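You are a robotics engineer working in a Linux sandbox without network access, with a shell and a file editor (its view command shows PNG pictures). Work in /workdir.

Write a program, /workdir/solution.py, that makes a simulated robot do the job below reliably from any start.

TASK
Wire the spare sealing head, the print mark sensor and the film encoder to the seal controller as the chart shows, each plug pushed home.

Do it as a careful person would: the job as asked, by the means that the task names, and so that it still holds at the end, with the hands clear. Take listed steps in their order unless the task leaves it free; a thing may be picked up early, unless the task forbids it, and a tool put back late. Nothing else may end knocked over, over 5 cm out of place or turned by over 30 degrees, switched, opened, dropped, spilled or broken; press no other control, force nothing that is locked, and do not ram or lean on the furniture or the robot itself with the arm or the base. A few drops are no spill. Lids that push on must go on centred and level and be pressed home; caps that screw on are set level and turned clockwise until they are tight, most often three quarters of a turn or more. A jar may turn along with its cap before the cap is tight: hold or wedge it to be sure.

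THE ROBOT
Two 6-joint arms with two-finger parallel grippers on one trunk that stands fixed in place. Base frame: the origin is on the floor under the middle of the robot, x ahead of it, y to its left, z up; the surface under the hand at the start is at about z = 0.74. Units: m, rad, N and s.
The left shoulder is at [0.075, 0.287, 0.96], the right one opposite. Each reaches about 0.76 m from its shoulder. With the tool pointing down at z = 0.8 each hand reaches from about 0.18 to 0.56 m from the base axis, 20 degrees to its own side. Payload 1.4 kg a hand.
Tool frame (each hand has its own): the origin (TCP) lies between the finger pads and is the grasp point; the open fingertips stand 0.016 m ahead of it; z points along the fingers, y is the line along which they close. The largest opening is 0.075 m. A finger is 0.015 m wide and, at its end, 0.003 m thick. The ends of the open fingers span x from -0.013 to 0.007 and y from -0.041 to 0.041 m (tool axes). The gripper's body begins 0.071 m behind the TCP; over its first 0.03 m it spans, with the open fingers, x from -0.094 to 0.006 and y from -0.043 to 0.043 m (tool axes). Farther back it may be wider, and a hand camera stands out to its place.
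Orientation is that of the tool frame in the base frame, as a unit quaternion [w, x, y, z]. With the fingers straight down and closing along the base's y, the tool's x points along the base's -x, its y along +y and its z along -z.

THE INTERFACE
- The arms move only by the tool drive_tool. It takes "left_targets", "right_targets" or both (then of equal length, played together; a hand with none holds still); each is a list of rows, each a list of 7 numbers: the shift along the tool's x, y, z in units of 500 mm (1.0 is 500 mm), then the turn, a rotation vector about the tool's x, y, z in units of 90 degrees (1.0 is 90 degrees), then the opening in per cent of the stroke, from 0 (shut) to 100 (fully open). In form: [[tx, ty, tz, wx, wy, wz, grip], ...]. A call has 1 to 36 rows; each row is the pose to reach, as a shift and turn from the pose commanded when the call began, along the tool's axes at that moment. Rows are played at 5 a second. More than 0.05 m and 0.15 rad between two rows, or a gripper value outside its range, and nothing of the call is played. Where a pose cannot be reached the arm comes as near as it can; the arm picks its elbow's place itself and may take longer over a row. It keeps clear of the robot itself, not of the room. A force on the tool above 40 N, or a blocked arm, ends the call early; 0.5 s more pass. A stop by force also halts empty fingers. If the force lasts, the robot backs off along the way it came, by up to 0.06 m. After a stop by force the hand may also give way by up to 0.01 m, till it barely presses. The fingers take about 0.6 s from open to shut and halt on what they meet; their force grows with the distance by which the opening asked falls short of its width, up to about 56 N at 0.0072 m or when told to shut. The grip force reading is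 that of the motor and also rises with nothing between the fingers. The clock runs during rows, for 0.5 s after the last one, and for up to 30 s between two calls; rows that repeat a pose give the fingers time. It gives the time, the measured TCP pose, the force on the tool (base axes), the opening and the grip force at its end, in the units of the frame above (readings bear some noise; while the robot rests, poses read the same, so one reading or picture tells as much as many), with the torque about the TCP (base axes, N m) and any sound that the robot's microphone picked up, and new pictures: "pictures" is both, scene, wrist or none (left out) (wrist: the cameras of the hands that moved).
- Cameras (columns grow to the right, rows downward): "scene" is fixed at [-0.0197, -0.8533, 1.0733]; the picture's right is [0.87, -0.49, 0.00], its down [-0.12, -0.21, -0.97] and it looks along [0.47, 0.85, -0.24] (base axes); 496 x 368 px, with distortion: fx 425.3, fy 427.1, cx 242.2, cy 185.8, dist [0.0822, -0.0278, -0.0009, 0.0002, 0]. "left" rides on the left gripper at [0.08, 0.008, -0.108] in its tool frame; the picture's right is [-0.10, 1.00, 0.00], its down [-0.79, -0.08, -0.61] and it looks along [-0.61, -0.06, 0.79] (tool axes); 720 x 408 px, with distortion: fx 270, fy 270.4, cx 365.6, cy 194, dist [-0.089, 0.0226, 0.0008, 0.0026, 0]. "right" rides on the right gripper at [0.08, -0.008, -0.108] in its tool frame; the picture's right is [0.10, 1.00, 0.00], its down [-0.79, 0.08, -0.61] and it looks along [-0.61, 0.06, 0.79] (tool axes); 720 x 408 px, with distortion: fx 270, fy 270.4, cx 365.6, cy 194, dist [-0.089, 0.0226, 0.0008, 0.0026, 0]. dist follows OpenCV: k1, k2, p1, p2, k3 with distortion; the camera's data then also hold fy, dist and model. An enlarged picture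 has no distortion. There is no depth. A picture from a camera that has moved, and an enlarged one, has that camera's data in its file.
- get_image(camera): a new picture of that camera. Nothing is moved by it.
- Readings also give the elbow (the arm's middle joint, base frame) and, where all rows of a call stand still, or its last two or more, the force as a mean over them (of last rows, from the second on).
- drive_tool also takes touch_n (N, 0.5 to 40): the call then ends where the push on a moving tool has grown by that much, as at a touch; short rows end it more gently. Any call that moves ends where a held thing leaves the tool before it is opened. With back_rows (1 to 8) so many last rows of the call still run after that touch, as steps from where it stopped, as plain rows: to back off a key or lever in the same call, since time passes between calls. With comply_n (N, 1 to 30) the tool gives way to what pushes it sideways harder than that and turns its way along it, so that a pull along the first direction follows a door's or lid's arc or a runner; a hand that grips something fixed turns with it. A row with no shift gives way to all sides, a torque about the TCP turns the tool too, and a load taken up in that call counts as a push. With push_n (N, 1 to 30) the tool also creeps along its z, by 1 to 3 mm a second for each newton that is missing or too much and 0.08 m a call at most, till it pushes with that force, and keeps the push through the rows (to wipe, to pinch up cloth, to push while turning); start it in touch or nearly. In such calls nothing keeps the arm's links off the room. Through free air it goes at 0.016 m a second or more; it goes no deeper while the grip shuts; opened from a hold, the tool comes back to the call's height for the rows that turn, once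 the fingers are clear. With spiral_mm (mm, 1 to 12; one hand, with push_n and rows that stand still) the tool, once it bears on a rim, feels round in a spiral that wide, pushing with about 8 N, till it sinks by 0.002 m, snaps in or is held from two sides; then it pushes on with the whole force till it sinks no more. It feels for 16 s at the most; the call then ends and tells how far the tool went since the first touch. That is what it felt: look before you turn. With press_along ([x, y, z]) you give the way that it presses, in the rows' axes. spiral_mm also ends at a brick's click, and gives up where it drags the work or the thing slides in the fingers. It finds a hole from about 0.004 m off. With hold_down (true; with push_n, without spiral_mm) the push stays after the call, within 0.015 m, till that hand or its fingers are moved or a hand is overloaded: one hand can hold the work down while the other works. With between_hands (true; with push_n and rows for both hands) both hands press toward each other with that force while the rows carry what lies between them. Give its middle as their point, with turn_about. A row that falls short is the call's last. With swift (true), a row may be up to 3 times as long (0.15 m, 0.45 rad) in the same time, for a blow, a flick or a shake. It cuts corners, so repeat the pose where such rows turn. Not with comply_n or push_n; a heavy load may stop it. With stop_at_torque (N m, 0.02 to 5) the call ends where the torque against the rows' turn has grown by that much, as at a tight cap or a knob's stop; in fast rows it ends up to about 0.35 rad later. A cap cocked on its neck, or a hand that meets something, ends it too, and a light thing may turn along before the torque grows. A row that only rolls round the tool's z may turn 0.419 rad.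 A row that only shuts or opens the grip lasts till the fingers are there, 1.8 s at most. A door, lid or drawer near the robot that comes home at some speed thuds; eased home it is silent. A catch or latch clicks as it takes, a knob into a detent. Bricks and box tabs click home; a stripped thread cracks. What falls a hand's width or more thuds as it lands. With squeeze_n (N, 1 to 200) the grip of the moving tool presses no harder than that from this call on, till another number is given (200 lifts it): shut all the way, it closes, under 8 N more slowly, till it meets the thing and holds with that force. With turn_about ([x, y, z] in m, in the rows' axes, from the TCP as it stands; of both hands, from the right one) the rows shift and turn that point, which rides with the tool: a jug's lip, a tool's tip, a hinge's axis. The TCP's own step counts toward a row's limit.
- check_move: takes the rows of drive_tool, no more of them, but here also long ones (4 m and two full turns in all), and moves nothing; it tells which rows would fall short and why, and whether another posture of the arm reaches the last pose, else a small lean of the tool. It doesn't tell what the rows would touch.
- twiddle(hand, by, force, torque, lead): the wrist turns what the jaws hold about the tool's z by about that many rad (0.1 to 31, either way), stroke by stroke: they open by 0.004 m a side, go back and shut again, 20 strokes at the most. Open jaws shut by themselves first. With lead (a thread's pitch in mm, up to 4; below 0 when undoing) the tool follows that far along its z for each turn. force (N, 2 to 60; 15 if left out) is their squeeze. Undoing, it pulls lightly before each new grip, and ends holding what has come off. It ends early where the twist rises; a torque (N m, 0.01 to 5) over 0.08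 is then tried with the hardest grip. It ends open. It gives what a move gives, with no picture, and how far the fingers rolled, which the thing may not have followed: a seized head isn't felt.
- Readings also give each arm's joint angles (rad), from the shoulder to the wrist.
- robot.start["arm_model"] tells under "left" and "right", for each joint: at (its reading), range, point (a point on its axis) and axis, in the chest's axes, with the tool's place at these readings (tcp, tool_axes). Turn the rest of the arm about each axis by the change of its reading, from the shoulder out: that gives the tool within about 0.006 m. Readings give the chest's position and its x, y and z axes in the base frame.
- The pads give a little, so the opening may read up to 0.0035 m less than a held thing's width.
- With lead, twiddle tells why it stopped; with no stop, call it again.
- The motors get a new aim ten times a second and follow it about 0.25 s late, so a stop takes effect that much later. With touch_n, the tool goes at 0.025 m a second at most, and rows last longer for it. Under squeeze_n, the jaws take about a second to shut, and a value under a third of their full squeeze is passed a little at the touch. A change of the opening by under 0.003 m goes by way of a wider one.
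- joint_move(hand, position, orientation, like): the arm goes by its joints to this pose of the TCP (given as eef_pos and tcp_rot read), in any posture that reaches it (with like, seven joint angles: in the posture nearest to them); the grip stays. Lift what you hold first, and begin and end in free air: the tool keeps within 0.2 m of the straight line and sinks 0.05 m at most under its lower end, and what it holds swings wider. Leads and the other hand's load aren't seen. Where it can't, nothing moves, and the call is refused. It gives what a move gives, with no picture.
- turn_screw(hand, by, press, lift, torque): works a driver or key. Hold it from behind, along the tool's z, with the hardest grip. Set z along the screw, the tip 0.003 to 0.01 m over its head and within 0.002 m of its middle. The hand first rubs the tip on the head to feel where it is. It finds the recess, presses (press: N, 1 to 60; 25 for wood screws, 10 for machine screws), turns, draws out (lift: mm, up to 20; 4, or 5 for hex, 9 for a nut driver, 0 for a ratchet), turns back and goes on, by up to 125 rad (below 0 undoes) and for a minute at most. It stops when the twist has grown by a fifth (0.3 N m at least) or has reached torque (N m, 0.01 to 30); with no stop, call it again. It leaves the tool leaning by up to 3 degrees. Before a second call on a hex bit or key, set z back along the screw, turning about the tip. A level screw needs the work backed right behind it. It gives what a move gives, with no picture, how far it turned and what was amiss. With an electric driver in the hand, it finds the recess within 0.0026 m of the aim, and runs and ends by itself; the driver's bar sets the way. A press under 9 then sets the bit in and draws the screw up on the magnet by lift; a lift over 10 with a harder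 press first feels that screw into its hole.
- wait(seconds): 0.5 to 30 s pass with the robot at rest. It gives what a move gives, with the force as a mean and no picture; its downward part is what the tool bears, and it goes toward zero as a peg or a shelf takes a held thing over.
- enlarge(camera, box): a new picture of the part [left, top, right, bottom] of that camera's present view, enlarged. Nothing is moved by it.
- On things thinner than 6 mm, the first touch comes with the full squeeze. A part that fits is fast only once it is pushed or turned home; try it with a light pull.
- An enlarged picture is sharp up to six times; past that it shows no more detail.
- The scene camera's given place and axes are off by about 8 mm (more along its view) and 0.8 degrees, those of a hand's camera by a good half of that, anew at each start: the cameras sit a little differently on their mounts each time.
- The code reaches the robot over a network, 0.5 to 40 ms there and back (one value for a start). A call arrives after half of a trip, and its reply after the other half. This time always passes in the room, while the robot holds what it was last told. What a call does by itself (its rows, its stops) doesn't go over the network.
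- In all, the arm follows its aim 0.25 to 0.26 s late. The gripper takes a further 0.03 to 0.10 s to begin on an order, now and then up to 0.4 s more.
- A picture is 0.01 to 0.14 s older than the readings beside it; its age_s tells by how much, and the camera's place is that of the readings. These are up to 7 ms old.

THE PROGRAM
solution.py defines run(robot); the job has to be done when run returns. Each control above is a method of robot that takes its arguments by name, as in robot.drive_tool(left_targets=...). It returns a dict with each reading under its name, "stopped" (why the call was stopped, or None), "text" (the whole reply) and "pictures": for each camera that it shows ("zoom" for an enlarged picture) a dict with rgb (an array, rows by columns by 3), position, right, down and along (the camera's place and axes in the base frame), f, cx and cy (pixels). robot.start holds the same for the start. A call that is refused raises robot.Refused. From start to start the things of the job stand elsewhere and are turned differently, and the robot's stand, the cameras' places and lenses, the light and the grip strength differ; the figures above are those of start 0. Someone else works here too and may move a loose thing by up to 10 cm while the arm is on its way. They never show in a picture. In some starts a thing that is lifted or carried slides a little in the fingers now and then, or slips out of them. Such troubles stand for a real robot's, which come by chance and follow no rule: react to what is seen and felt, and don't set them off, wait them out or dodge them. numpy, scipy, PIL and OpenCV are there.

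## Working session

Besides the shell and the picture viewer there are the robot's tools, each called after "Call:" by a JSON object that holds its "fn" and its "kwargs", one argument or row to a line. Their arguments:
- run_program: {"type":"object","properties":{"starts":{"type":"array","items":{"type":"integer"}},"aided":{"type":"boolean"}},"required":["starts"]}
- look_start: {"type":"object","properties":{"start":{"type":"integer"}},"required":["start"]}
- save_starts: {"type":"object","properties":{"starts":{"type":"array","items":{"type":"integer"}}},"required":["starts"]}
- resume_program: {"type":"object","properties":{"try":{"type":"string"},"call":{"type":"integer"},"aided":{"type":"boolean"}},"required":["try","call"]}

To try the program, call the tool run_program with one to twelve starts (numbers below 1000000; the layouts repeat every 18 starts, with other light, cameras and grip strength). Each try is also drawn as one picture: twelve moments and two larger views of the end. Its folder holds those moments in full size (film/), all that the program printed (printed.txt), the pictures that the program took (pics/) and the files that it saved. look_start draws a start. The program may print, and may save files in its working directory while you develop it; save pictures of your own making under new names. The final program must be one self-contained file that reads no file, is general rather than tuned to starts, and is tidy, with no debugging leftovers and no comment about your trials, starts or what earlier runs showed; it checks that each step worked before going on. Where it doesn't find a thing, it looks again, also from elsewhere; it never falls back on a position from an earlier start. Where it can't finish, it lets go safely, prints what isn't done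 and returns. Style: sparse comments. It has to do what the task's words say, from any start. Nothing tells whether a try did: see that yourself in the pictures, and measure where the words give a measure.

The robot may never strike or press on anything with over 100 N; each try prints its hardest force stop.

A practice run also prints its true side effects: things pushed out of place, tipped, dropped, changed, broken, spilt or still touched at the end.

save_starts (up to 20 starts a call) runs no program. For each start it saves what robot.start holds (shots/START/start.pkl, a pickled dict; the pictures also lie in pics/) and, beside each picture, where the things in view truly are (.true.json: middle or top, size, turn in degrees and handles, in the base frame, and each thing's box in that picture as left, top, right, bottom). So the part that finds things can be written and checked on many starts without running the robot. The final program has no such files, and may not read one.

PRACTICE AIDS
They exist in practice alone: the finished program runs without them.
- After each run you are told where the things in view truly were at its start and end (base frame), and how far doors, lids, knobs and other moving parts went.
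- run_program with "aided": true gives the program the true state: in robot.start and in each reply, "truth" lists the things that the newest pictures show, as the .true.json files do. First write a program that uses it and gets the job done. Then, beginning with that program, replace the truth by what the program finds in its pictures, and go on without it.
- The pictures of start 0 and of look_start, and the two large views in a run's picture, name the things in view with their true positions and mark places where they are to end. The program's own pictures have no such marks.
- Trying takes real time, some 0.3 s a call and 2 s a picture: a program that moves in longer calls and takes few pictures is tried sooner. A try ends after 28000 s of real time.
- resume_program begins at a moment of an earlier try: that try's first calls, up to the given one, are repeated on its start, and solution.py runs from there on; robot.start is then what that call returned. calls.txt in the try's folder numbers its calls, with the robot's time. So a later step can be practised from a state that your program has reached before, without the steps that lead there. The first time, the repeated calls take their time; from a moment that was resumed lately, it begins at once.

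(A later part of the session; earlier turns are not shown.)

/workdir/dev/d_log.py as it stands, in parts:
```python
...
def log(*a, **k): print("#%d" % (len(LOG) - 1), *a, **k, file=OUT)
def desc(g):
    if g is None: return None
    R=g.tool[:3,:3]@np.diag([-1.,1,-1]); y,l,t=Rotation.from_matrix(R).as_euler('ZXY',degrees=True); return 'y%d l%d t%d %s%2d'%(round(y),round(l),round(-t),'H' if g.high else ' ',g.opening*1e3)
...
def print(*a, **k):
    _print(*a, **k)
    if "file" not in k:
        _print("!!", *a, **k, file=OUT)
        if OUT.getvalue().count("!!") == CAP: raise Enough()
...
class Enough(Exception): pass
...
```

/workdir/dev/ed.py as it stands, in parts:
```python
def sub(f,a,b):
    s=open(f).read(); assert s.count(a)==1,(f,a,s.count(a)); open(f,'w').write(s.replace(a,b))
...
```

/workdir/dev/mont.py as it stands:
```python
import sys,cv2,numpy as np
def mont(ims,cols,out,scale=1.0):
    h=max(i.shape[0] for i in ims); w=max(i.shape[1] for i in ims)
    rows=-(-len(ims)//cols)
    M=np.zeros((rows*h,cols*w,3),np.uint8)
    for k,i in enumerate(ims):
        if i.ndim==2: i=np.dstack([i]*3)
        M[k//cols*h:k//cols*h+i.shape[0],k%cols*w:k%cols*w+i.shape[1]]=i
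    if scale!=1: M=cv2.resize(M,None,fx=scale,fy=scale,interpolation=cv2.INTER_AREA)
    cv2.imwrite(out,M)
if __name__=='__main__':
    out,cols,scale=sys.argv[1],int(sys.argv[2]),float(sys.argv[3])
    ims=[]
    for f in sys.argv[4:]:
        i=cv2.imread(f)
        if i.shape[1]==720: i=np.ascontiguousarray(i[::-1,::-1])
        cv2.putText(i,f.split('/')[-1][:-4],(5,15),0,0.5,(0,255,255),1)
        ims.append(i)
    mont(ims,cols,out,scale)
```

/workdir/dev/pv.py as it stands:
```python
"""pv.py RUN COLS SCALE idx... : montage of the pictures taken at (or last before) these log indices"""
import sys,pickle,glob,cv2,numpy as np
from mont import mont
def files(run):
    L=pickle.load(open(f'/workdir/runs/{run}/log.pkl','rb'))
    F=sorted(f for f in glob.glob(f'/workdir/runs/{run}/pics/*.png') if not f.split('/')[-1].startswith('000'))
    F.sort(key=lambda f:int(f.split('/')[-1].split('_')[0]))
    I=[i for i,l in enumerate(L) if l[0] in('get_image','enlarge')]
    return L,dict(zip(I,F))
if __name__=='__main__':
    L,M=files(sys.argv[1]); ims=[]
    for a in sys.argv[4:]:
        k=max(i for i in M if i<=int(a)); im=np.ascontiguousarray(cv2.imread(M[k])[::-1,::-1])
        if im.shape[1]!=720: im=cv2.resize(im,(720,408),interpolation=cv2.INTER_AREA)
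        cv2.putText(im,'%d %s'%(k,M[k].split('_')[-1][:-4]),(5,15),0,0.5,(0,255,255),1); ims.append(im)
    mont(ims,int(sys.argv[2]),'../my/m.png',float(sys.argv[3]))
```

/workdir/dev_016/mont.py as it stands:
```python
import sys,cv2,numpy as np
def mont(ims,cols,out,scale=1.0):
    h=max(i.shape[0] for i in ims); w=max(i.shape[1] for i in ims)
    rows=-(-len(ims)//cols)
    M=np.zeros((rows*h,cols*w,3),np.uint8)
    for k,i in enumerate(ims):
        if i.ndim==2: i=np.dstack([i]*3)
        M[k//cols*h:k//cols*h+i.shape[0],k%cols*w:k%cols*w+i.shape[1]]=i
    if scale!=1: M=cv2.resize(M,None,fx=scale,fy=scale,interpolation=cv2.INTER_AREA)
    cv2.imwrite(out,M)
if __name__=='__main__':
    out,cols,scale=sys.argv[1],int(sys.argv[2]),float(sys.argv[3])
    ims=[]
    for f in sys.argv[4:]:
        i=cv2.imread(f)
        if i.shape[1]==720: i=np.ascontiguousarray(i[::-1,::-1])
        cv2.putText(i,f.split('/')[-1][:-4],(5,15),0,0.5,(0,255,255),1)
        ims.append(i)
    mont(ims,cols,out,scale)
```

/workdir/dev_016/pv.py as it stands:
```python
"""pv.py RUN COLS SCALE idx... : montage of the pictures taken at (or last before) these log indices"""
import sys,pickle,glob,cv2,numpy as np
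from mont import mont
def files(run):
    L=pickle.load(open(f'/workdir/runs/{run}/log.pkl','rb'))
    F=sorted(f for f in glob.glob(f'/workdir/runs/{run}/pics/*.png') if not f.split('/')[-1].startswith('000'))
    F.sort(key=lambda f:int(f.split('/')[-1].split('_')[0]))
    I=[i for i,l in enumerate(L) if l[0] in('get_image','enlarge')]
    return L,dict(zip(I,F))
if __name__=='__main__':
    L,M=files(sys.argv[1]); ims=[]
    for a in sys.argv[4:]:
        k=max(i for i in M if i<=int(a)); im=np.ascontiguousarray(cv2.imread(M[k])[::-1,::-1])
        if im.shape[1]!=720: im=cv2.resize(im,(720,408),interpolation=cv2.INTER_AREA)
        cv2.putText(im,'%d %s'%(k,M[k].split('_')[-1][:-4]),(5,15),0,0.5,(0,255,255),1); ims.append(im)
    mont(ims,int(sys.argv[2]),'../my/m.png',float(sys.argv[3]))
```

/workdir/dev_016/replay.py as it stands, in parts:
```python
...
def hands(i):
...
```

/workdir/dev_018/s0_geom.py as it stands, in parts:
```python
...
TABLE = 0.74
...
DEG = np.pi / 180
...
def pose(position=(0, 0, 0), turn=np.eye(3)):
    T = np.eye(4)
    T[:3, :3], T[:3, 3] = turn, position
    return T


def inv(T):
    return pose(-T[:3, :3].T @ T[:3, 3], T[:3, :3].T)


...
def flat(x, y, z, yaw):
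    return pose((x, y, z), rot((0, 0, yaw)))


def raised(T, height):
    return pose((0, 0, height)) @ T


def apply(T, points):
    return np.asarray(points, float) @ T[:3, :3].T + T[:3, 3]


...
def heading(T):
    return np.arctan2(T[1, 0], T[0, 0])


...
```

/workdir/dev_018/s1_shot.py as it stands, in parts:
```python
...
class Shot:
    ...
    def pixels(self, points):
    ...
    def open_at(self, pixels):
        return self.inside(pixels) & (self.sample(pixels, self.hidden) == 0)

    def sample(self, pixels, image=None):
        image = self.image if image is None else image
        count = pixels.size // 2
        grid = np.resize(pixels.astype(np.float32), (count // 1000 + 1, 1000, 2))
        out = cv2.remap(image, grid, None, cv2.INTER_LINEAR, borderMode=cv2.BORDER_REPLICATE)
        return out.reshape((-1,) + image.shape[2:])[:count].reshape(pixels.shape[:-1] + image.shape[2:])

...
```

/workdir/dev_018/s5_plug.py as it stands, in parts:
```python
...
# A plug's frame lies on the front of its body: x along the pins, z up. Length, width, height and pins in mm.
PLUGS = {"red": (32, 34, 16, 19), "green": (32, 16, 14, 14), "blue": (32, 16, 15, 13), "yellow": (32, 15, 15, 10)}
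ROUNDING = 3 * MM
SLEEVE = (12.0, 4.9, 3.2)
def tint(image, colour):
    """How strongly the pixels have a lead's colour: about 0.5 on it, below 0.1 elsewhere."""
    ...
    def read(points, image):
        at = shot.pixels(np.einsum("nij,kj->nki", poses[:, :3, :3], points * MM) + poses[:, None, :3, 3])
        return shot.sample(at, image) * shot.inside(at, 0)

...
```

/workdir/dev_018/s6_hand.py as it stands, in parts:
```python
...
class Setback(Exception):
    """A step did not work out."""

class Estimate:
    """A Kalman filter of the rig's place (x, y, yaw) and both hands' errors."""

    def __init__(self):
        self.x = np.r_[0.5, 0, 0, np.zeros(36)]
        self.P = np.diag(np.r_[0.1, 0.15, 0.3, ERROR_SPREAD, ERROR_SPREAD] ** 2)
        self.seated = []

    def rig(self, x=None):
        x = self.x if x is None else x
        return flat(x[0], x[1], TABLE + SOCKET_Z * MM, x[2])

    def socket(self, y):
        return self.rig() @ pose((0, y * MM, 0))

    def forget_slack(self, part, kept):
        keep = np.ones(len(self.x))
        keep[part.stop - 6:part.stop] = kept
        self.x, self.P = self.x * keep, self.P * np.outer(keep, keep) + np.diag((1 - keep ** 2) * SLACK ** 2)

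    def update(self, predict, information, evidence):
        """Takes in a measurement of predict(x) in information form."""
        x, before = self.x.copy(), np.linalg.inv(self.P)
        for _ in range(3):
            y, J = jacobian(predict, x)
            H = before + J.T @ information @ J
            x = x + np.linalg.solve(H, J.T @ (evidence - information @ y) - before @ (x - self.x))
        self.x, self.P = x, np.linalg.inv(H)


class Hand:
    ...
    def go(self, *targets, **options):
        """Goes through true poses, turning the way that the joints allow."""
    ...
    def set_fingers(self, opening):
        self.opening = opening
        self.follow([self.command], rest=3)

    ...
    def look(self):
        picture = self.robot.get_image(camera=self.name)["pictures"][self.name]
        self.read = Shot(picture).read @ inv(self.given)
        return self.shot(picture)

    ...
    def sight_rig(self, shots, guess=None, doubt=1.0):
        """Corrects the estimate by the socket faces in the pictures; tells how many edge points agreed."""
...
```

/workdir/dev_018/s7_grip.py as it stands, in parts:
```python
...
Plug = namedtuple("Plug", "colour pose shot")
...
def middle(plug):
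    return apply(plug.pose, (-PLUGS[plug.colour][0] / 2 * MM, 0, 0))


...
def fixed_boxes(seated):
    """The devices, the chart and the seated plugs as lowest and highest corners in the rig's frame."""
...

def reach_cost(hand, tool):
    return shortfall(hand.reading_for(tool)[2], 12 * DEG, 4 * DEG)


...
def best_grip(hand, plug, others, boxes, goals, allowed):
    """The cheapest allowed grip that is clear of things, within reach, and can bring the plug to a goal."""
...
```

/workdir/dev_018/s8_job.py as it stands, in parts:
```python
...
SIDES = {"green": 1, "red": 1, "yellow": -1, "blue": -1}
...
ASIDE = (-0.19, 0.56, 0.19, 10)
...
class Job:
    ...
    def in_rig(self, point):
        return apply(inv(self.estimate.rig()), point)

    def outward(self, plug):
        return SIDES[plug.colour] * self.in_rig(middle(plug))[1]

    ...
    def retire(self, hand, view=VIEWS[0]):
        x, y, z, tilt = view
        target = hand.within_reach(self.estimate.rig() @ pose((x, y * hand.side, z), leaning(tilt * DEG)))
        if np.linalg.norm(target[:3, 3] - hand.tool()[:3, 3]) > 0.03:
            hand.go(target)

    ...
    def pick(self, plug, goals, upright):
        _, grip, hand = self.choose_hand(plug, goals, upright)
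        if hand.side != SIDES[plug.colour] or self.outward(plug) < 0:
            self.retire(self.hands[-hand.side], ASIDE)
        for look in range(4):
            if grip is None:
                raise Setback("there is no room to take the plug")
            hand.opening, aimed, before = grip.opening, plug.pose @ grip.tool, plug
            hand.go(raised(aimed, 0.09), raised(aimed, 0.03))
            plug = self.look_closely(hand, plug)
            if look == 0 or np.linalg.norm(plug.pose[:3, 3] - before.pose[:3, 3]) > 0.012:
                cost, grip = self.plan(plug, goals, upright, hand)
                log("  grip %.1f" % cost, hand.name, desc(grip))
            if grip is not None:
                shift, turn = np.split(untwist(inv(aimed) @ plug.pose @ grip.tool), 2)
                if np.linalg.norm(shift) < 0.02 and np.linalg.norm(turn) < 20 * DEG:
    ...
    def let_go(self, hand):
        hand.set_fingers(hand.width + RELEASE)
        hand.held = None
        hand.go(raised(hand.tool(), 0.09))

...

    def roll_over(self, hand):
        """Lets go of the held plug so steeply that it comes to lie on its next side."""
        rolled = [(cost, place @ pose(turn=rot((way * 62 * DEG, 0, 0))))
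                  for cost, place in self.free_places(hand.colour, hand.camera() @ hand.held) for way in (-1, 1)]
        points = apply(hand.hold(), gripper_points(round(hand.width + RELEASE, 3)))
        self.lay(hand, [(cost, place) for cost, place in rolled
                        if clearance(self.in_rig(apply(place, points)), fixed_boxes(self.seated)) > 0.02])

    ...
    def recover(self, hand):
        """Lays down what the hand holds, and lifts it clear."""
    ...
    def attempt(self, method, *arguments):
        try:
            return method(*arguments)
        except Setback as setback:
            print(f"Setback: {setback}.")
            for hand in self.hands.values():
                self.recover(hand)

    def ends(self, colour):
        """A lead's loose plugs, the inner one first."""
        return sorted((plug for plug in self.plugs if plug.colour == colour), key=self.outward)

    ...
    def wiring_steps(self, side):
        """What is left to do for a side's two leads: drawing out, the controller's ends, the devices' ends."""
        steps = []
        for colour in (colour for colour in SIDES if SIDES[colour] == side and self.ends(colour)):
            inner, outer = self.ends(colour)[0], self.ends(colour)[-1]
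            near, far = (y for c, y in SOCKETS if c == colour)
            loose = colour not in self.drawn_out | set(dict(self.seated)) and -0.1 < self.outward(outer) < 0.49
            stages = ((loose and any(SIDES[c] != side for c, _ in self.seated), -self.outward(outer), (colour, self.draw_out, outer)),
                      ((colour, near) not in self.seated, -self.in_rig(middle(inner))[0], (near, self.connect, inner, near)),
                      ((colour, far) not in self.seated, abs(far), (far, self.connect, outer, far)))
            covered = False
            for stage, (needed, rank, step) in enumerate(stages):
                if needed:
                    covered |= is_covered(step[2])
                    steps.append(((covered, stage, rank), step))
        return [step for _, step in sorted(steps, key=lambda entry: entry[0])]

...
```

View /workdir/runs/018_start2/film.png

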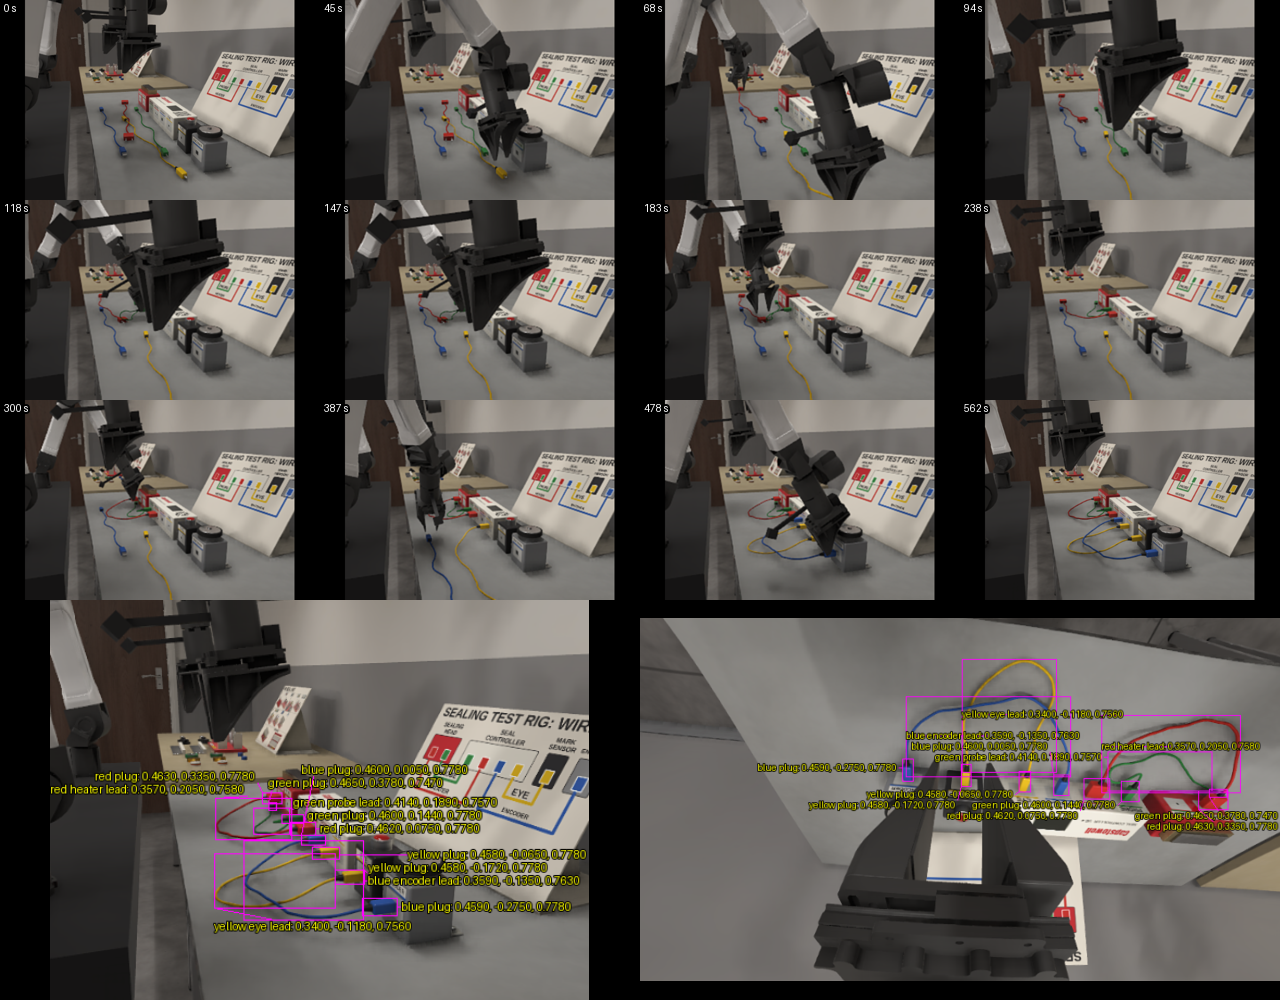

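```bash
cd /workdir/dev; python - <<'E'
import pv
for r in ('018_start2','018_start8'):
    L,M=pv.files(r); print(r,[i for i in M if i<160])
E
python pv.py 018_start2 2 1.0 17 43 125 152
```

```text
018_start2 [2, 3, 5, 6, 7, 9, 10, 12, 13, 14, 17, 18, 20, 21, 27, 28, 43, 44, 47, 48, 53, 54, 56, 57, 63, 64, 70, 71, 74, 75, 83, 84, 89, 90, 95, 96, 104, 105, 108, 109, 112, 113, 119, 120, 125, 126, 128, 129, 134, 135, 137, 138, 140, 141, 147, 148, 152, 153, 154, 155, 156, 157, 158, 159]
018_start8 [2, 3, 5, 6, 7, 9, 10, 12, 13, 14, 17, 18, 21, 22, 27, 28, 30, 31, 35, 36, 42, 43, 48, 49, 51, 54, 58, 59, 63, 64, 66, 67, 70, 71, 77, 78, 82, 83, 87, 88, 90, 91, 97, 98, 103, 104, 106, 109, 111, 112, 114, 117, 119, 120, 122, 125, 127, 128, 130, 133, 136, 137, 142, 143, 145, 146, 149, 150, 156, 157]
```

View /workdir/my/m.png

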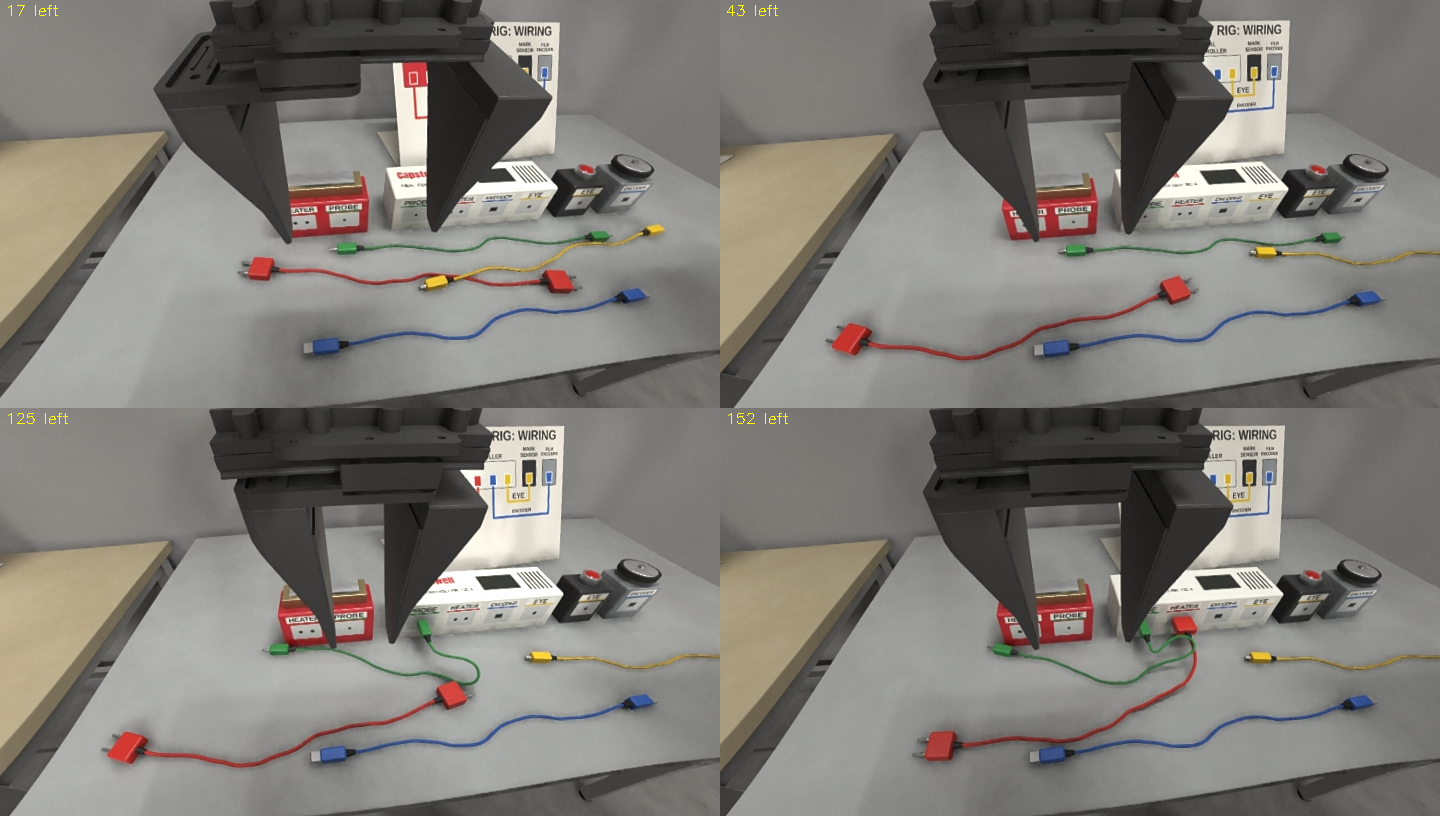

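```bash
cd /workdir/runs; python - <<'E'
import glob,re
for d in sorted(glob.glob('01[678]_start*')):
    try: T=open(d+'/trace.txt').read().split('\n')
    except: continue
    sv=None; out=[]
    for l in T:
        if 'survey' in l: sv=l
        if 'STEP' in l:
            m=re.search(r'STEP (\w+) (.*) t=',l)
            key=m.group(2)
            c={'105':'g','225':'g','35':'r','295':'r','-35':'b','-314.7':'b','-105':'y','-212':'y'}.get(key)
            if c: out.append(key+':'+''.join(re.findall(c+r'(\([^)]*\))',sv)))
            else: out.append('D'+key.replace("'",''))
    print(d[2:], ' '.join(o for o in out if o.split(':')[0] in('105','225','35','295') or o.startswith('D(')))
E
```

```text
6_start0 
6_start12 
6_start2 
6_start4 
6_start7 
6_start9 
7_start0 105:(75,340,90)(53,-116,-84) 35:(173,350,96)(97,-91,-59) 225:(54,414,78) 295:(172,356,72)
7_start12 D(green, yellow) 105:(100,80,-90)(81,531,78) D(red, yellow) 35:(123,86,-84)(156,535,78) 225:(107,438,66) 295:(176,372,84)
7_start15 105:(63,-277,-90)(61,179,90) 35:(186,-183,-96)(121,267,84) 225:(2,389,78) 295:(105,296,42)
7_start2 D(red, yellow) 105:(57,-227,-90)(34,225,84) 105:(56,-228,-90)(34,225,84) 105:(57,-228,-90)(34,225,84) 35:(119,86,-72)(162,537,78) 225:(57,-228,-90)(34,226,84) 295:(166,402,90) 105:(53,-166,-84)
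7_start4 D(green, yellow) 105:(91,76,-84)(78,532,72) 105:(89,465,84)(76,20,-59) 35:(187,285,96)(139,-167,-84) 225:(89,465,78) 295:(189,359,84)
7_start5 105:(115,269,96)(43,-179,-84) D(red, yellow) D(red, yellow) 105:(94,190,29)(91,396,59) 35:(159,78,-84)(159,530,72) 225:(92,400,72) 295:(179,377,78)
7_start7 D(green, blue) 105:(93,85,-84)(89,533,78) 105:(75,29,-66)(93,478,78) 35:(145,-117,-96) 225:(93,475,84) 295:(120,335,66)
7_start9 D(green, yellow) D(green, yellow) 105:(86,83,-84)(78,537,72) D(red, yellow) 35:(144,83,-84)(152,534,72) 225:(126,390,59) 295:(182,375,78)
8_start1 105:(101,326,96)(29,-128,-78) 35:(44,343,78)(132,-99,-102) 225:(109,333,108) 295:(35,356,72)
8_start10 105:(59,-157,-90)(42,298,84) 35:(146,344,90)(170,-105,-108) 225:(13,398,90) 295:(142,383,72)
8_start11 105:(81,346,96)(23,-105,-72) 35:(180,275,90)(165,-179,-84) 225:(59,416,59) 295:(186,335,66)
8_start13 105:(79,270,84)(24,-177,-72) 35:(135,286,90)(137,-166,-90) 225:(62,377,84) 295:(125,348,66)
8_start14 105:(62,286,90)(27,-170,-84) 35:(132,-157,-84)(139,296,90) 225:(23,418,84) 295:(125,365,66)
8_start16 105:(51,338,84)(60,-116,-90) D(red, yellow) 35:(122,87,-72)(149,535,72) 225:(22,423,42) 295:(169,398,84)
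8_start17 105:(64,285,90)(36,-170,-84) 35:(216,-147,-114)(116,292,84) 225:(37,389,90) 295:(95,369,59)
8_start2 D(red, yellow) 105:(57,-228,-90)(34,225,84) 35:(121,86,-72)(156,536,72) 225:(9,339,66) 225:(7,339,66) 225:(9,340,66) 295:(163,405,90) 225:(8,340,66) 225:(8,340,66) 225:(8,338,66)
8_start3 105:(32,345,84)(35,-111,-84) 35:(118,330,84)(143,-123,-90) 225:(21,392,90) 295:(112,362,59)
8_start6 105:(110,278,96)(41,-177,-78) 35:(169,-102,-102)(130,349,84) 35:(129,377,72)(73,-5,-23) 225:(99,317,150) 225:(107,270,119) 295:(131,378,72)
8_start7 D(green, blue) 105:(94,86,-84)(90,541,72) D(red, yellow) D(red, yellow) 35:(157,84,-90)(160,536,72) 225:(119,436,66) 295:(189,363,84)
8_start8 105:(38,-227,-84)(36,228,90) 35:(116,-157,-72)(197,287,96) 225:(5,341,59) 225:(5,341,59) 225:(5,342,59) 295:(200,328,66) 225:(1,348,54) 225:(0,349,48) 225:(0,349,48)
```

```bash
cd /workdir/dev; python - <<'E'
from ed import *
sub('s5_plug.py','''PLUGS = {"red": (32, 34, 16, 19), "green": (32, 16, 14, 14), "blue": (32, 16, 15, 13), "yellow": (32, 15, 15, 10)}
''','''PLUGS = {"red": (32, 34, 16, 19), "green": (32, 16, 14, 14), "blue": (32, 16, 15, 13), "yellow": (32, 15, 15, 10),
         "cable": (32, 6, 6, 0)}
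''')
sub('s7_grip.py','''def reach_cost(hand, tool):''','''def cable_pieces(plug):
    """Stretches of the cable behind a lying plug, the nearest first, each to be taken like a plug."""
    shot, points = plug.shot, []
    shade, bearings = tint(shot.image, plug.colour), heading(plug.pose) + np.arange(100, 260, 0.5) * DEG
    for distance in np.arange(0.045, 0.18, 0.012):
        ring = middle(plug) * [1, 1, 0] + np.c_[distance * np.cos(bearings), distance * np.sin(bearings), 0 * bearings + TABLE + 0.003]
        at = shot.pixels(apply(inv(shot.camera), ring))
        found = np.convolve(shot.sample(at, shade) * shot.open_at(at), np.ones(5) / 5, "same")
        if found.max() > 0.2:
            points.append(ring[found.argmax()])
    return [Plug("cable", flat(*b, np.arctan2(a[1] - c[1], a[0] - c[0])) @ pose((0.02, 0, 0)), shot)
            for a, b, c in zip(points, points[1:], points[2:]) if np.linalg.norm(a - c) < 0.04]


def reach_cost(hand, tool):''')
sub('s6_hand.py','''class Estimate:''','''class Cramped(Setback):
    def __init__(self, plug):
        super().__init__("there is no room to take the plug")
        self.plug = plug


class Estimate:''')
sub('s8_job.py','''                raise Setback("there is no room to take the plug")
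''','''                raise Cramped(plug)
''')
sub('s8_job.py','''    def roll_over(self, hand):''','''    def tug(self, plug):
        """Pulls a plug away from the devices by its cable."""
        pull, hand, best = pose(-0.07 * self.estimate.rig()[:3, 0]), self.hands[SIDES[plug.colour]], (np.inf, None, None)
        for rank, piece in enumerate(cable_pieces(plug)):
            cost, grip = best_grip(hand, piece, self.plugs, fixed_boxes(self.seated), [(0, pull @ piece.pose)],
                                   lambda grip: not grip.high)
            if grip is not None and cost + rank / 2 < best[0]:
                best = cost + rank / 2, piece.pose @ grip.tool, grip.opening
                log("  tug", rank, "%.1f" % cost, desc(grip), (self.in_rig(piece.pose[:3, 3]) * 1e3).round())
        _, tool, opening = best
        if tool is None:
            raise Setback("there is no room to take the cable")
        self.retire(self.hands[-hand.side], ASIDE)
        hand.opening = opening
        hand.go(raised(tool, 0.09), raised(tool, 0.03))
        hand.sight_rig([hand.look()])
        hand.go(raised(tool, 0.025), tool, step=0.012)
        hand.set_fingers(0)
        log("  cable width %.1f" % (hand.width * 1e3))
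        try:
            hand.go(raised(tool, 0.008), pull @ raised(tool, 0.008), step=0.015)
        finally:
            self.let_go(hand)

    def roll_over(self, hand):''')
sub('s8_job.py','''                self.recover(hand)

''','''                self.recover(hand)
            if isinstance(setback, Cramped):
                self.attempt(self.tug, setback.plug)

''')
sub('s8_job.py','''            stages = ((loose and any(SIDES[c] != side for c, _ in self.seated), -self.outward(outer), (colour, self.draw_out, outer)),''',
'''            hemmed_in = any(SIDES[c] != side for c, _ in self.seated) or self.in_rig(middle(outer))[0] > -0.07
            stages = ((loose and hemmed_in, -self.outward(outer), (colour, self.draw_out, outer)),''')
E
cat > d_tug.py <<'E'
_ws = Job.wiring_steps
def _no_draw(self, side):
    return [s for s in _ws(self, side) if not (side == 1 and s[1].__name__ == "draw_out")]
Job.wiring_steps = _no_draw
_ns = Job.next_step
def _stop(self):
    if ("green", 225) in self.seated: raise Enough()
    return _ns(self)
Job.next_step = _stop
E
./build.sh d_log.py d_tug.py; grep -n "" ../runs/018_start6/trace.txt | grep -A60 "STEP connect 35" | ./tr.sh | head -90
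```

```text
1507 ../solution.py
18:#57 STEP connect 35 t=87
19:#61 close 0.79 1 [-0.4 -1.6 -0.9] [0.1 -0.2 -1.7]
20:#61 grip 0.9 left y0 l0 t30 H50
21:#62 down miss [-2.1 -2.1 -2.2]
22:#64 width -1.1
23:#67 held 0.77 [-1.4 -0. 0.1] [-0.2 0.8 0.] hold [-26.8 -0. 15.] [0.2 -0.8 -0.] room 6.3
24:#70 h0.77 rig 571 tip [-15.3 -2.2 4.1] [-0.2 -0.2 -0.7]
25:#70 hold [-26.7 -0. 14.9] [-0. -1. 0.4] room 6.1
26:#77 h0.75 rig 568 tip [-4.3 0.4 -2.7] [0.3 0.1 -0.2]
27:#84 h0.74 rig 567 tip [-3.7 1. -1.] [0.3 0.2 -0.2]
28:#91 h0.76 rig 561 tip [-2.5 -0.3 1.6] [-0.1 -0.2 0.1]
29:#98 h0.75 rig 561 tip [-3.2 -0.5 1.5] [-0. -0.1 -0.1]
30:#101 h0.76 rig 556 tip [-5.4 -0.8 -0.5] [-0.2 0.3 -0.2]
31:#103 press [3.5] tip 2.1 
32:#104 press [6] tip 3.3 
33:#105 press [9] tip 4.5 
34:#106 press [12, 20, 20, 20, 0] tip 0.6 
35:#108 h0.76 rig 554 tip [0.2 -5.2 4.] [-0.5 0.2 -0.7]
36:#110 press [0] tip -12.1 
37:#113 h0.77 rig 570 tip [-13.1 3.9 -5.8] [0.4 0.7 0.1]
38:#113 hold [-26.5 -0.1 14.7] [-0. -1. 0.5] room 5.8
39:#120 h0.77 rig 564 tip [-3.5 -0.7 0.9] [0. -0.1 -0.2]
40:#127 h0.76 rig 562 tip [-3.7 -0.4 1.] [-0.1 -0. -0.]
41:#129 press [3.5] tip 1.8 
42:#130 press [6] tip 2.6 
43:#131 press [9] tip 3.6 
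44:#133 press [0] tip -10.8 
45:#136 h0.74 rig 574 tip [-12.9 3.7 -4.8] [0.4 0.8 0.3]
46:#136 hold [-26.5 -0.1 14.8] [-0. -1. 0.5] room 5.8
47:#143 h0.75 rig 565 tip [-4. -3.3 -0.] [-0.2 0.1 -0.6]
48:#150 h0.75 rig 574 tip [-4. 1.3 -1.5] [0. 0.2 0.2]
49:#154 h0.75 rig 563 tip [-3.4 0.3 0.2] [-0.1 0.1 0.1]
50:#160 h0.76 rig 564 tip [-4.3 -1. 0.1] [-0.2 0.2 -0.2]
51:#162 press [3.5] tip 2.2 
52:#163 press [6] tip 3.4 
53:#164 press [9] tip 4.4 
54:#165 press [12, 20, 20, 20, 0] tip 0.9 
55:#167 h0.78 rig 561 tip [0.4 -3.9 3.] [-0.6 0.6 -0.5]
56:#169 press [0] tip -11.9 
57:!! Setback: the plug does not go in.
58:#178 survey y(141,-325,-96) b(204,169,96) b(217,-284,-96) g(99,317,150) r(129,377,72) r(73,-5,-23) y(114,128,84) 
59:#178 STEP connect 35 t=203
60:#182 close 0.87 1 [-2.6 1.6 -0.2] [-0.1 0.8 4.4]
61:#182 grip 0.0 left y0 l0 t30 50
62:#183 down miss [-1.7 0. -4.4]
63:#185 width -0.7
64:#188 held 0.73 [-1.3 0.2 0.4] [-0.1 1.2 0.4] hold [-26.9 -0. 9.5] [0.1 -1.2 -0.4] room 5.6
65:#191 h0.73 rig 588 tip [-16.4 -1. 2.5] [0.1 0.1 -0.2]
66:#191 hold [-27.3 0.1 9.6] [-0. -1.2 -0.3] room 6.0
67:#198 h0.71 rig 528 tip [-4.2 1.8 -1.5] [0.1 0.2 -0.]
68:#201 h0.71 rig 535 tip [-4.1 1.6 -1.4] [0.1 0.1 -0.]
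69:#206 h0.69 rig 538 tip [-4.5 -0.6 0.3] [-0.1 0. -0.1]
70:#208 press [3.5] tip 3.4 
71:#209 press [6] tip 4.3 
72:#210 press [9] tip 5.6 
73:#211 press [12, 20, 20, 20, 0] tip 1.4 
74:#213 h0.69 rig 403 tip [0.9 -5.5 2.9] [-0.5 0.2 -0.6]
75:#215 press [0] tip -11.5 
76:#218 h0.73 rig 539 tip [-13.5 4.4 -5.8] [0.7 0.9 -0.1]
77:#218 hold [-27.4 0.1 9.7] [0. -1.2 -0.2] room 6.2
78:#225 h0.71 rig 536 tip [-4.6 0.6 -0.] [0.4 0.4 -0.3]
79:#227 press [3.5] tip 7.6 
80:#228 press [6] tip 14.3 
81:#229 press [9] tip 18.4 
82:#230 press [12, 20, 20, 20, 0] tip 18.9 snap
83:#232 h0.69 rig 487 tip [19. 0.8 0.4] [-0.1 -0.3 0.2]
84:#238 survey b(217,-283,-96) b(203,168,96) y(141,-326,-90) g(99,317,150) r(131,378,72) y(113,127,84) 
85:#238 STEP connect 225 t=282
86:#241 close 0.86 1 [-0.2 0.3 -0.9] [-0.2 0.8 0.1]
87:#241 grip 2.2 left y180 l0 t30 32
88:#242 down miss [-0.5 0.6 -1.8]
89:#243 width -1.0
90:#250 survey y(141,-324,-90) b(204,168,96) b(217,-282,-96) g(107,270,119) r(129,377,72) y(112,127,84) 
91:#250 STEP connect 225 t=330
92:#254 close 0.81 1 [-1.1 1.1 1.1] [-4.5 0.9 0.3]
93:#254 grip 0.4 right y-12 l0 t30 35
94:#255 down miss [-1.4 -0.5 -4.]
95:#257 width -1.0
96:#260 held 0.55 [2.4 0.7 0.9] [0.3 0.8 1.6] hold [-30.6 0.2 10.2] [-0.2 -0.8 -1.7] room 8.9
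97:#263 h0.67 rig 326 tip [-18.6 3.5 3.4] [0.3 -0.1 0.6]
98:#263 hold [-30.6 0.3 10.2] [-0.2 -0.8 -1.9] room 8.9
99:#266 h0.62 rig 293 tip [-4.6 -0.2 -0.3] [0.2 -0.1 -0.1]
100:#268 press [3.5] tip 4.7 
101:#269 press [6] tip 10.0 
102:#270 press [9] tip 13.1 
103:#271 press [12, 20, 20, 20, 0] tip 13.5 snap
104:#273 h0.55 rig 300 tip [13.9 0.2 0.2] [0.4 -0.1 -0.2]
105:#279 survey b(217,-284,-96) y(141,-326,-96) b(204,168,96) r(131,378,72) y(112,126,84) 
106:#279 STEP connect 295 t=379
107:#282 close 0.87 1 [0.2 3.8 -1.] [0.6 -0.4 -1.1]
```

Call:
{"fn": "run_program", "kwargs": {
  "starts": [2,8,15]
}}

```text
start 2: the program ran to its end; ended at 840 s after 502 calls; force stops 0; side effects: none; picture: runs/019_start2/film.png
truly, at the start (base frame, m): green probe lead middle [0.428, 0.039, 0.743]; green plug middle [0.44, 0.265, 0.747], turned -3.0 degrees; green plug middle [0.417, -0.188, 0.747], turned 177.0 degrees; red heater lead middle [0.376, 0.174, 0.743]; red plug middle [0.413, 0.401, 0.748], turned -9.0 degrees; red plug middle [0.34, -0.053, 0.748], turned 171.0 degrees; blue encoder lead middle [0.295, 0.076, 0.743]; blue plug middle [0.288, 0.302, 0.747], turned 2.0 degrees; blue plug middle [0.303, -0.151, 0.747], turned -178.0 degrees; yellow eye lead middle [0.39, -0.084, 0.743]; yellow plug middle [0.361, 0.139, 0.748], turned 7.0 degrees; yellow plug middle [0.418, -0.307, 0.747], turned -173.0 degrees
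truly, at the end (base frame, m): green probe lead middle [0.389, 0.221, 0.752]; green plug middle [0.481, 0.401, 0.747], turned -34.0 degrees; green plug middle [0.46, 0.144, 0.778], turned -89.0 degrees; red heater lead middle [0.356, 0.204, 0.758]; red plug middle [0.462, 0.335, 0.778], turned -90.0 degrees; red plug middle [0.462, 0.075, 0.778], turned -90.0 degrees; blue encoder lead middle [0.359, -0.136, 0.762]; blue plug middle [0.459, 0.005, 0.778], turned -90.0 degrees; blue plug middle [0.459, -0.275, 0.777], turned -90.0 degrees; yellow eye lead middle [0.34, -0.117, 0.756]; yellow plug middle [0.458, -0.065, 0.778], turned -90.0 degrees; yellow plug middle [0.458, -0.172, 0.778], turned -90.0 degrees
Setback: the plug is not where it was seen.
Setback: the plug is not where it was seen.
Setback: the plug is not where it was seen.
seated 7 steps 12 t 840 real 1476

start 8: the program ran to its end; ended at 780 s after 476 calls; force stops 0; side effects: none; picture: runs/019_start8/film.png
truly, at the start (base frame, m): green probe lead middle [0.437, -0.11, 0.743]; green plug middle [0.438, 0.116, 0.747], turned 0.0 degrees; green plug middle [0.436, -0.337, 0.747], turned 180.0 degrees; red heater lead middle [0.31, -0.046, 0.744]; red plug middle [0.275, 0.181, 0.748], turned 6.0 degrees; red plug middle [0.358, -0.27, 0.748], turned -165.0 degrees; blue encoder lead middle [0.397, -0.254, 0.743]; blue plug middle [0.351, -0.034, 0.751], turned 10.0 degrees; blue plug middle [0.45, -0.474, 0.747], turned -167.0 degrees; yellow eye lead middle [0.337, -0.141, 0.743]; yellow plug middle [0.357, 0.083, 0.747], turned -5.0 degrees; yellow plug middle [0.317, -0.365, 0.747], turned 174.0 degrees
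truly, at the end (base frame, m): green probe lead middle [0.354, 0.037, 0.758]; green plug middle [0.46, 0.115, 0.778], turned -90.0 degrees; green plug middle [0.46, -0.005, 0.778], turned -89.0 degrees; red heater lead middle [0.356, 0.051, 0.757]; red plug middle [0.462, 0.185, 0.778], turned -90.0 degrees; red plug middle [0.462, -0.075, 0.778], turned -90.0 degrees; blue encoder lead middle [0.362, -0.286, 0.757]; blue plug middle [0.459, -0.145, 0.778], turned -91.0 degrees; blue plug middle [0.459, -0.425, 0.778], turned -90.0 degrees; yellow eye lead middle [0.34, -0.259, 0.757]; yellow plug middle [0.458, -0.215, 0.778], turned -90.0 degrees; yellow plug middle [0.458, -0.322, 0.778], turned -90.0 degrees
Setback: there is no room to take the plug.
Setback: there is no room to take the plug.
Setback: there is no room to take the plug.
seated 8 steps 14 t 779 real 1393

start 15: the program ran to its end; ended at 290 s after 227 calls; force stops 0; side effects: none; picture: runs/019_start15/film.png
truly, at the start (base frame, m): green probe lead middle [0.462, -0.11, 0.743]; green plug middle [0.463, 0.116, 0.747], turned 0.0 degrees; green plug middle [0.461, -0.337, 0.747], turned 180.0 degrees; red heater lead middle [0.374, -0.019, 0.743]; red plug middle [0.404, 0.208, 0.748], turned -5.0 degrees; red plug middle [0.337, -0.246, 0.748], turned 170.0 degrees; blue encoder lead middle [0.314, -0.119, 0.743]; blue plug middle [0.311, 0.107, 0.747], turned 1.0 degrees; blue plug middle [0.316, -0.346, 0.747], turned -179.0 degrees; yellow eye lead middle [0.407, -0.102, 0.743]; yellow plug middle [0.418, 0.12, 0.747], turned 4.0 degrees; yellow plug middle [0.391, -0.325, 0.747], turned 179.0 degrees
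truly, at the end (base frame, m): green probe lead middle [0.393, 0.104, 0.758]; green plug middle [0.51, 0.165, 0.778], turned -91.0 degrees; green plug middle [0.51, 0.045, 0.778], turned -90.0 degrees; red heater lead middle [0.363, 0.075, 0.751]; red plug middle [0.418, 0.241, 0.748], turned -53.0 degrees; red plug middle [0.512, -0.025, 0.778], turned -90.0 degrees; blue encoder lead middle [0.36, 0.001, 0.744]; blue plug middle [0.29, 0.184, 0.747], turned -15.0 degrees; blue plug middle [0.507, -0.155, 0.747], turned -152.0 degrees; yellow eye lead middle [0.401, -0.102, 0.743]; yellow plug middle [0.321, 0.093, 0.747], turned 48.0 degrees; yellow plug middle [0.392, -0.323, 0.747], turned 170.0 degrees
Setback: the plug does not go in.
seated 3 steps 4 t 287 real 712
```

```bash
cd /workdir/runs; for s in 2 8; do echo == $s; grep -E "STEP|survey|!!|grip|trouble|tug|cable|close" 019_start$s/trace.txt | cut -c1-150 | awk 'NR>3' | head -48; done; echo == 15;  grep -E "STEP|survey|!!|grip|trouble|tug|cable" 019_start15/trace.txt | cut -c1-150
```

```text
== 2
#21   grip 0.0 right y0 l0 t30  31
#28   close 0.90 1 [-2.   5.8  0.4] mm [-0.1  0.4  4.3] deg
#28   grip 0.0 left y0 l0 t30  50
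#44 survey b(170,-190,-84) y(113,-80,90) b(186,261,90) g(57,-227,-90) y(80,-532,-72) r(132,85,-78) g(34,225,84) r(158,534,72) 
#44 STEP connect 105 t=78
#48   close 0.76 1 [ 3.3 -0.   3.4] mm [ 2.5  0.3 -1.2] deg
#48   grip 0.3 left y0 l9 t30  32
#80 survey y(112,-80,90) b(170,-191,-84) b(186,261,90) y(80,-532,-66) r(129,85,-72) r(158,536,72) g(6,345,78) 
#80 STEP connect 35 t=133
#83   close 0.78 1 [-1.8 -2.  -0.3] mm [ 0.4  0.5 -5.1] deg
#83   grip 0.0 left y0 l0 t30  50
#108 survey y(113,-80,90) b(186,262,90) b(170,-190,-84) r(163,403,90) y(80,-532,-66) 
#114 survey y(113,-80,90) b(185,263,90) b(169,-190,-84) r(163,404,90) y(79,-531,-66) 
#120 survey y(112,-80,90) r(164,402,90) y(81,-529,-72) b(185,263,90) b(168,-189,-84) g(0,355,150) doubt
#120 STEP connect 225 t=213
#123   close 0.24 0 [-20.    5.7 -10.5] mm [-0.5  0.2 -2.4] deg
!! Setback: the plug is not where it was seen.
#127 survey y(113,-80,90) b(171,-190,-84) b(186,261,90) r(163,403,90) y(80,-532,-72) 
#133 survey y(113,-80,90) b(170,-190,-84) b(186,261,90) r(163,404,90) y(80,-532,-72) 
#139 survey y(112,-80,90) r(164,403,90) y(81,-529,-72) b(170,-190,-84) b(186,261,90) 
#139 STEP connect 295 t=274
#142   close 0.82 1 [1.1 0.7 1.1] mm [ 0.3 -0.6 -0.4] deg
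#142   grip 0.0 left y0 l0 t30  50
#166 survey y(113,-80,90) b(170,-190,-84) b(186,263,90) y(80,-532,-72) 
#172 survey y(113,-81,90) b(170,-190,-84) b(186,263,90) y(80,-532,-72) 
#178 survey y(113,-81,90) y(82,-529,-72) b(187,259,96) b(170,-190,-84) 
#178 STEP draw_out blue t=337
#181   close 0.85 1 [-1.2 -1.6  0.8] mm [ 0.6  1.1 -2.8] deg
#181   grip 1.0 right y12 l0 t10  35
#191 survey y(113,-80,90) b(197,-83,90) b(160,-534,-66) y(80,-532,-72) 
#197 survey y(113,-81,90) b(198,-86,90) b(159,-534,-66) y(80,-532,-72) 
#203 survey y(113,-81,90) y(81,-529,-72) b(198,-86,90) b(159,-534,-66) 
#203 STEP connect -105 t=391
#206   close 0.91 1 [-0.3  1.4  0.8] mm [-0.5  0.2  2.1] deg
#206   grip 0.0 right y0 l0 t30  31
#232 survey b(197,-85,90) b(159,-534,-66) y(92,-486,-72) 
#238 survey b(198,-86,90) b(159,-534,-66) y(92,-486,-72) 
#244 survey y(95,-484,-72) b(198,-86,90) b(159,-535,-66) 
#244 STEP connect -35 t=456
#247   close 0.73 1 [0.9 0.9 0.4] mm [2.  0.2 1. ] deg
#247   grip 0.0 right y0 l0 t30  32
#270 survey b(179,-405,-84) y(92,-486,-72) 
#276 survey b(179,-405,-84) y(92,-486,-72) 
#282 survey b(179,-403,-90) y(95,-484,-72) 
#282 STEP connect -212 t=517
#285   close 0.93 1 [2.6 3.1 0.6] mm [-0.1 -0.4 -0.7] deg
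#285   grip 0.0 right y0 l0 t30  31
#308 survey b(195,-337,-66) 
== 8
#22   grip 1.4 right y0 l9 t30 H32
#95 survey y(158,-257,-96) y(116,196,78) r(198,290,96) r(116,-158,-72) b(24,-364,-72) b(121,76,96) g(10,334,-120) doubt
#101 survey b(122,76,96) y(157,-256,-96) y(117,194,90) r(116,-157,-72) r(196,288,96) b(23,-366,-72) g(3,344,66) 
#101 STEP connect 35 t=138
#105   close 0.88 1 [-0.7 -1.2 -0.1] mm [ 0.   2.  -1.7] deg
#105   grip 0.0 right y0 l0 t30  50
#133 survey y(157,-257,-90) r(200,328,66) y(118,196,84) b(24,-364,-72) b(121,75,96) g(5,345,66) doubt
#139 survey y(117,195,90) y(157,-256,-96) r(199,327,66) b(122,76,96) b(23,-364,-72) g(4,345,66) 
#139 STEP connect 225 t=209
!! Setback: there is no room to take the plug.
#139   tug 0 0.0 y0 l-9 t30  22 [-20. 312. -34.]
#144   cable width 0.0
#151 survey y(157,-256,-96) r(200,328,66) y(118,196,84) b(24,-364,-72) b(121,75,96) g(3,345,59) 
#151 STEP connect 225 t=238
!! Setback: there is no room to take the plug.
#151   tug 0 0.0 y0 l-9 t30  22 [-20. 312. -34.]
#156   cable width 0.0
#163 survey y(157,-256,-90) y(118,196,84) r(200,328,66) b(24,-364,-72) b(121,75,96) g(3,345,59) 
#163 STEP connect 225 t=274
!! Setback: there is no room to take the plug.
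#163   tug 0 0.0 y0 l-9 t30  22 [-20. 312. -34.]
#168   cable width 0.0
#175 survey y(157,-256,-90) y(118,196,84) r(200,328,66) b(24,-364,-72) b(121,75,96) g(3,346,59) 
#175 STEP connect 295 t=307
#178   close 0.83 1 [-2.9  1.2  0.4] mm [-0.   0.6  1.5] deg
#178   grip 0.0 left y0 l0 t30  50
#204 survey y(157,-256,-96) y(118,196,84) b(24,-364,-72) b(122,84,96) g(3,345,59) 
#204 STEP draw_out blue t=345
#207   close 0.87 1 [-0.9 -2.   0.3] mm [ 0.3  0.3 -3.4] deg
#207   grip 0.9 right y12 l9 t30  29
#218 survey y(157,-256,-90) y(118,196,84) b(120,-85,90) b(74,-537,-66) g(3,348,59) 
#218 STEP draw_out yellow t=376
#221   close 0.87 1 [-1.  -1.2  0.1] mm [ 0.1  0.1 -5.2] deg
#221   grip 0.0 right y0 l0 t30  31
#231 survey y(151,-83,78) y(151,-534,-66) b(121,-86,90) b(74,-537,-66) g(0,350,59) doubt
#237 survey y(151,-84,84) b(121,-88,90) y(151,-534,-66) b(74,-537,-66) g(0,349,59) doubt
#243 survey y(150,-84,84) b(120,-88,90) y(154,-532,-72) b(76,-535,-66) g(4,353,84) doubt
#243 STEP connect -35 t=434
#246   close 0.67 1 [ 2.4  2.  -1.1] mm [ 2.6 -0.1  2.6] deg
#246   grip 0.1 right y0 l0 t30  32
#281 survey y(151,-82,84) b(110,-409,-72) y(151,-534,-66) g(0,349,59) doubt
#287 survey y(151,-84,84) b(109,-411,-72) y(151,-534,-66) g(0,349,59) doubt
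#293 survey y(151,-84,84) b(111,-408,-72) y(153,-532,-72) g(4,353,84) doubt
#293 STEP connect -105 t=504
#296   close 0.85 1 [-0.3  1.   0.1] mm [0.5 0.3 0.3] deg
#296   grip 0.0 right y0 l0 t30  31
#321 survey y(163,-478,-84) b(110,-409,-72) g(1,349,59) doubt
#327 survey b(109,-412,-72) y(163,-478,-84) g(0,349,59) doubt
== 15
#18 survey y(133,-267,-90) y(105,186,90) b(212,170,90) b(207,-286,-90) r(121,268,84) g(63,-277,-84) r(186,-183,-96) g(61,180,90) 
#18 STEP connect 105 t=27
#22   grip 0.0 right y0 l0 t30  32
#49 survey y(133,-267,-90) y(110,188,78) b(212,167,90) b(207,-286,-90) r(121,265,84) r(184,-181,-96) g(1,383,78) 
#49 STEP connect 35 t=78
#53   grip 4.0 left y12 l9 t30  53
!! Setback: the plug does not go in.
#159 survey y(132,-264,-96) b(232,242,66) y(110,188,78) r(107,299,36) r(73,36,6) g(2,383,84) b(18,-95,-59) 
#159 STEP connect 35 t=198
#162   grip 0.2 left y0 l0 t30  44
#197 survey y(132,-264,-96) b(234,243,72) y(110,187,84) r(107,300,36) b(18,-95,-59) g(2,384,84) 
#197 STEP connect 225 t=244
#200   grip 2.6 left y0 l-27 t30  32
#227 survey y(132,-265,-96) y(204,154,138) b(233,244,72) r(108,299,36) b(18,-96,-59) 
```

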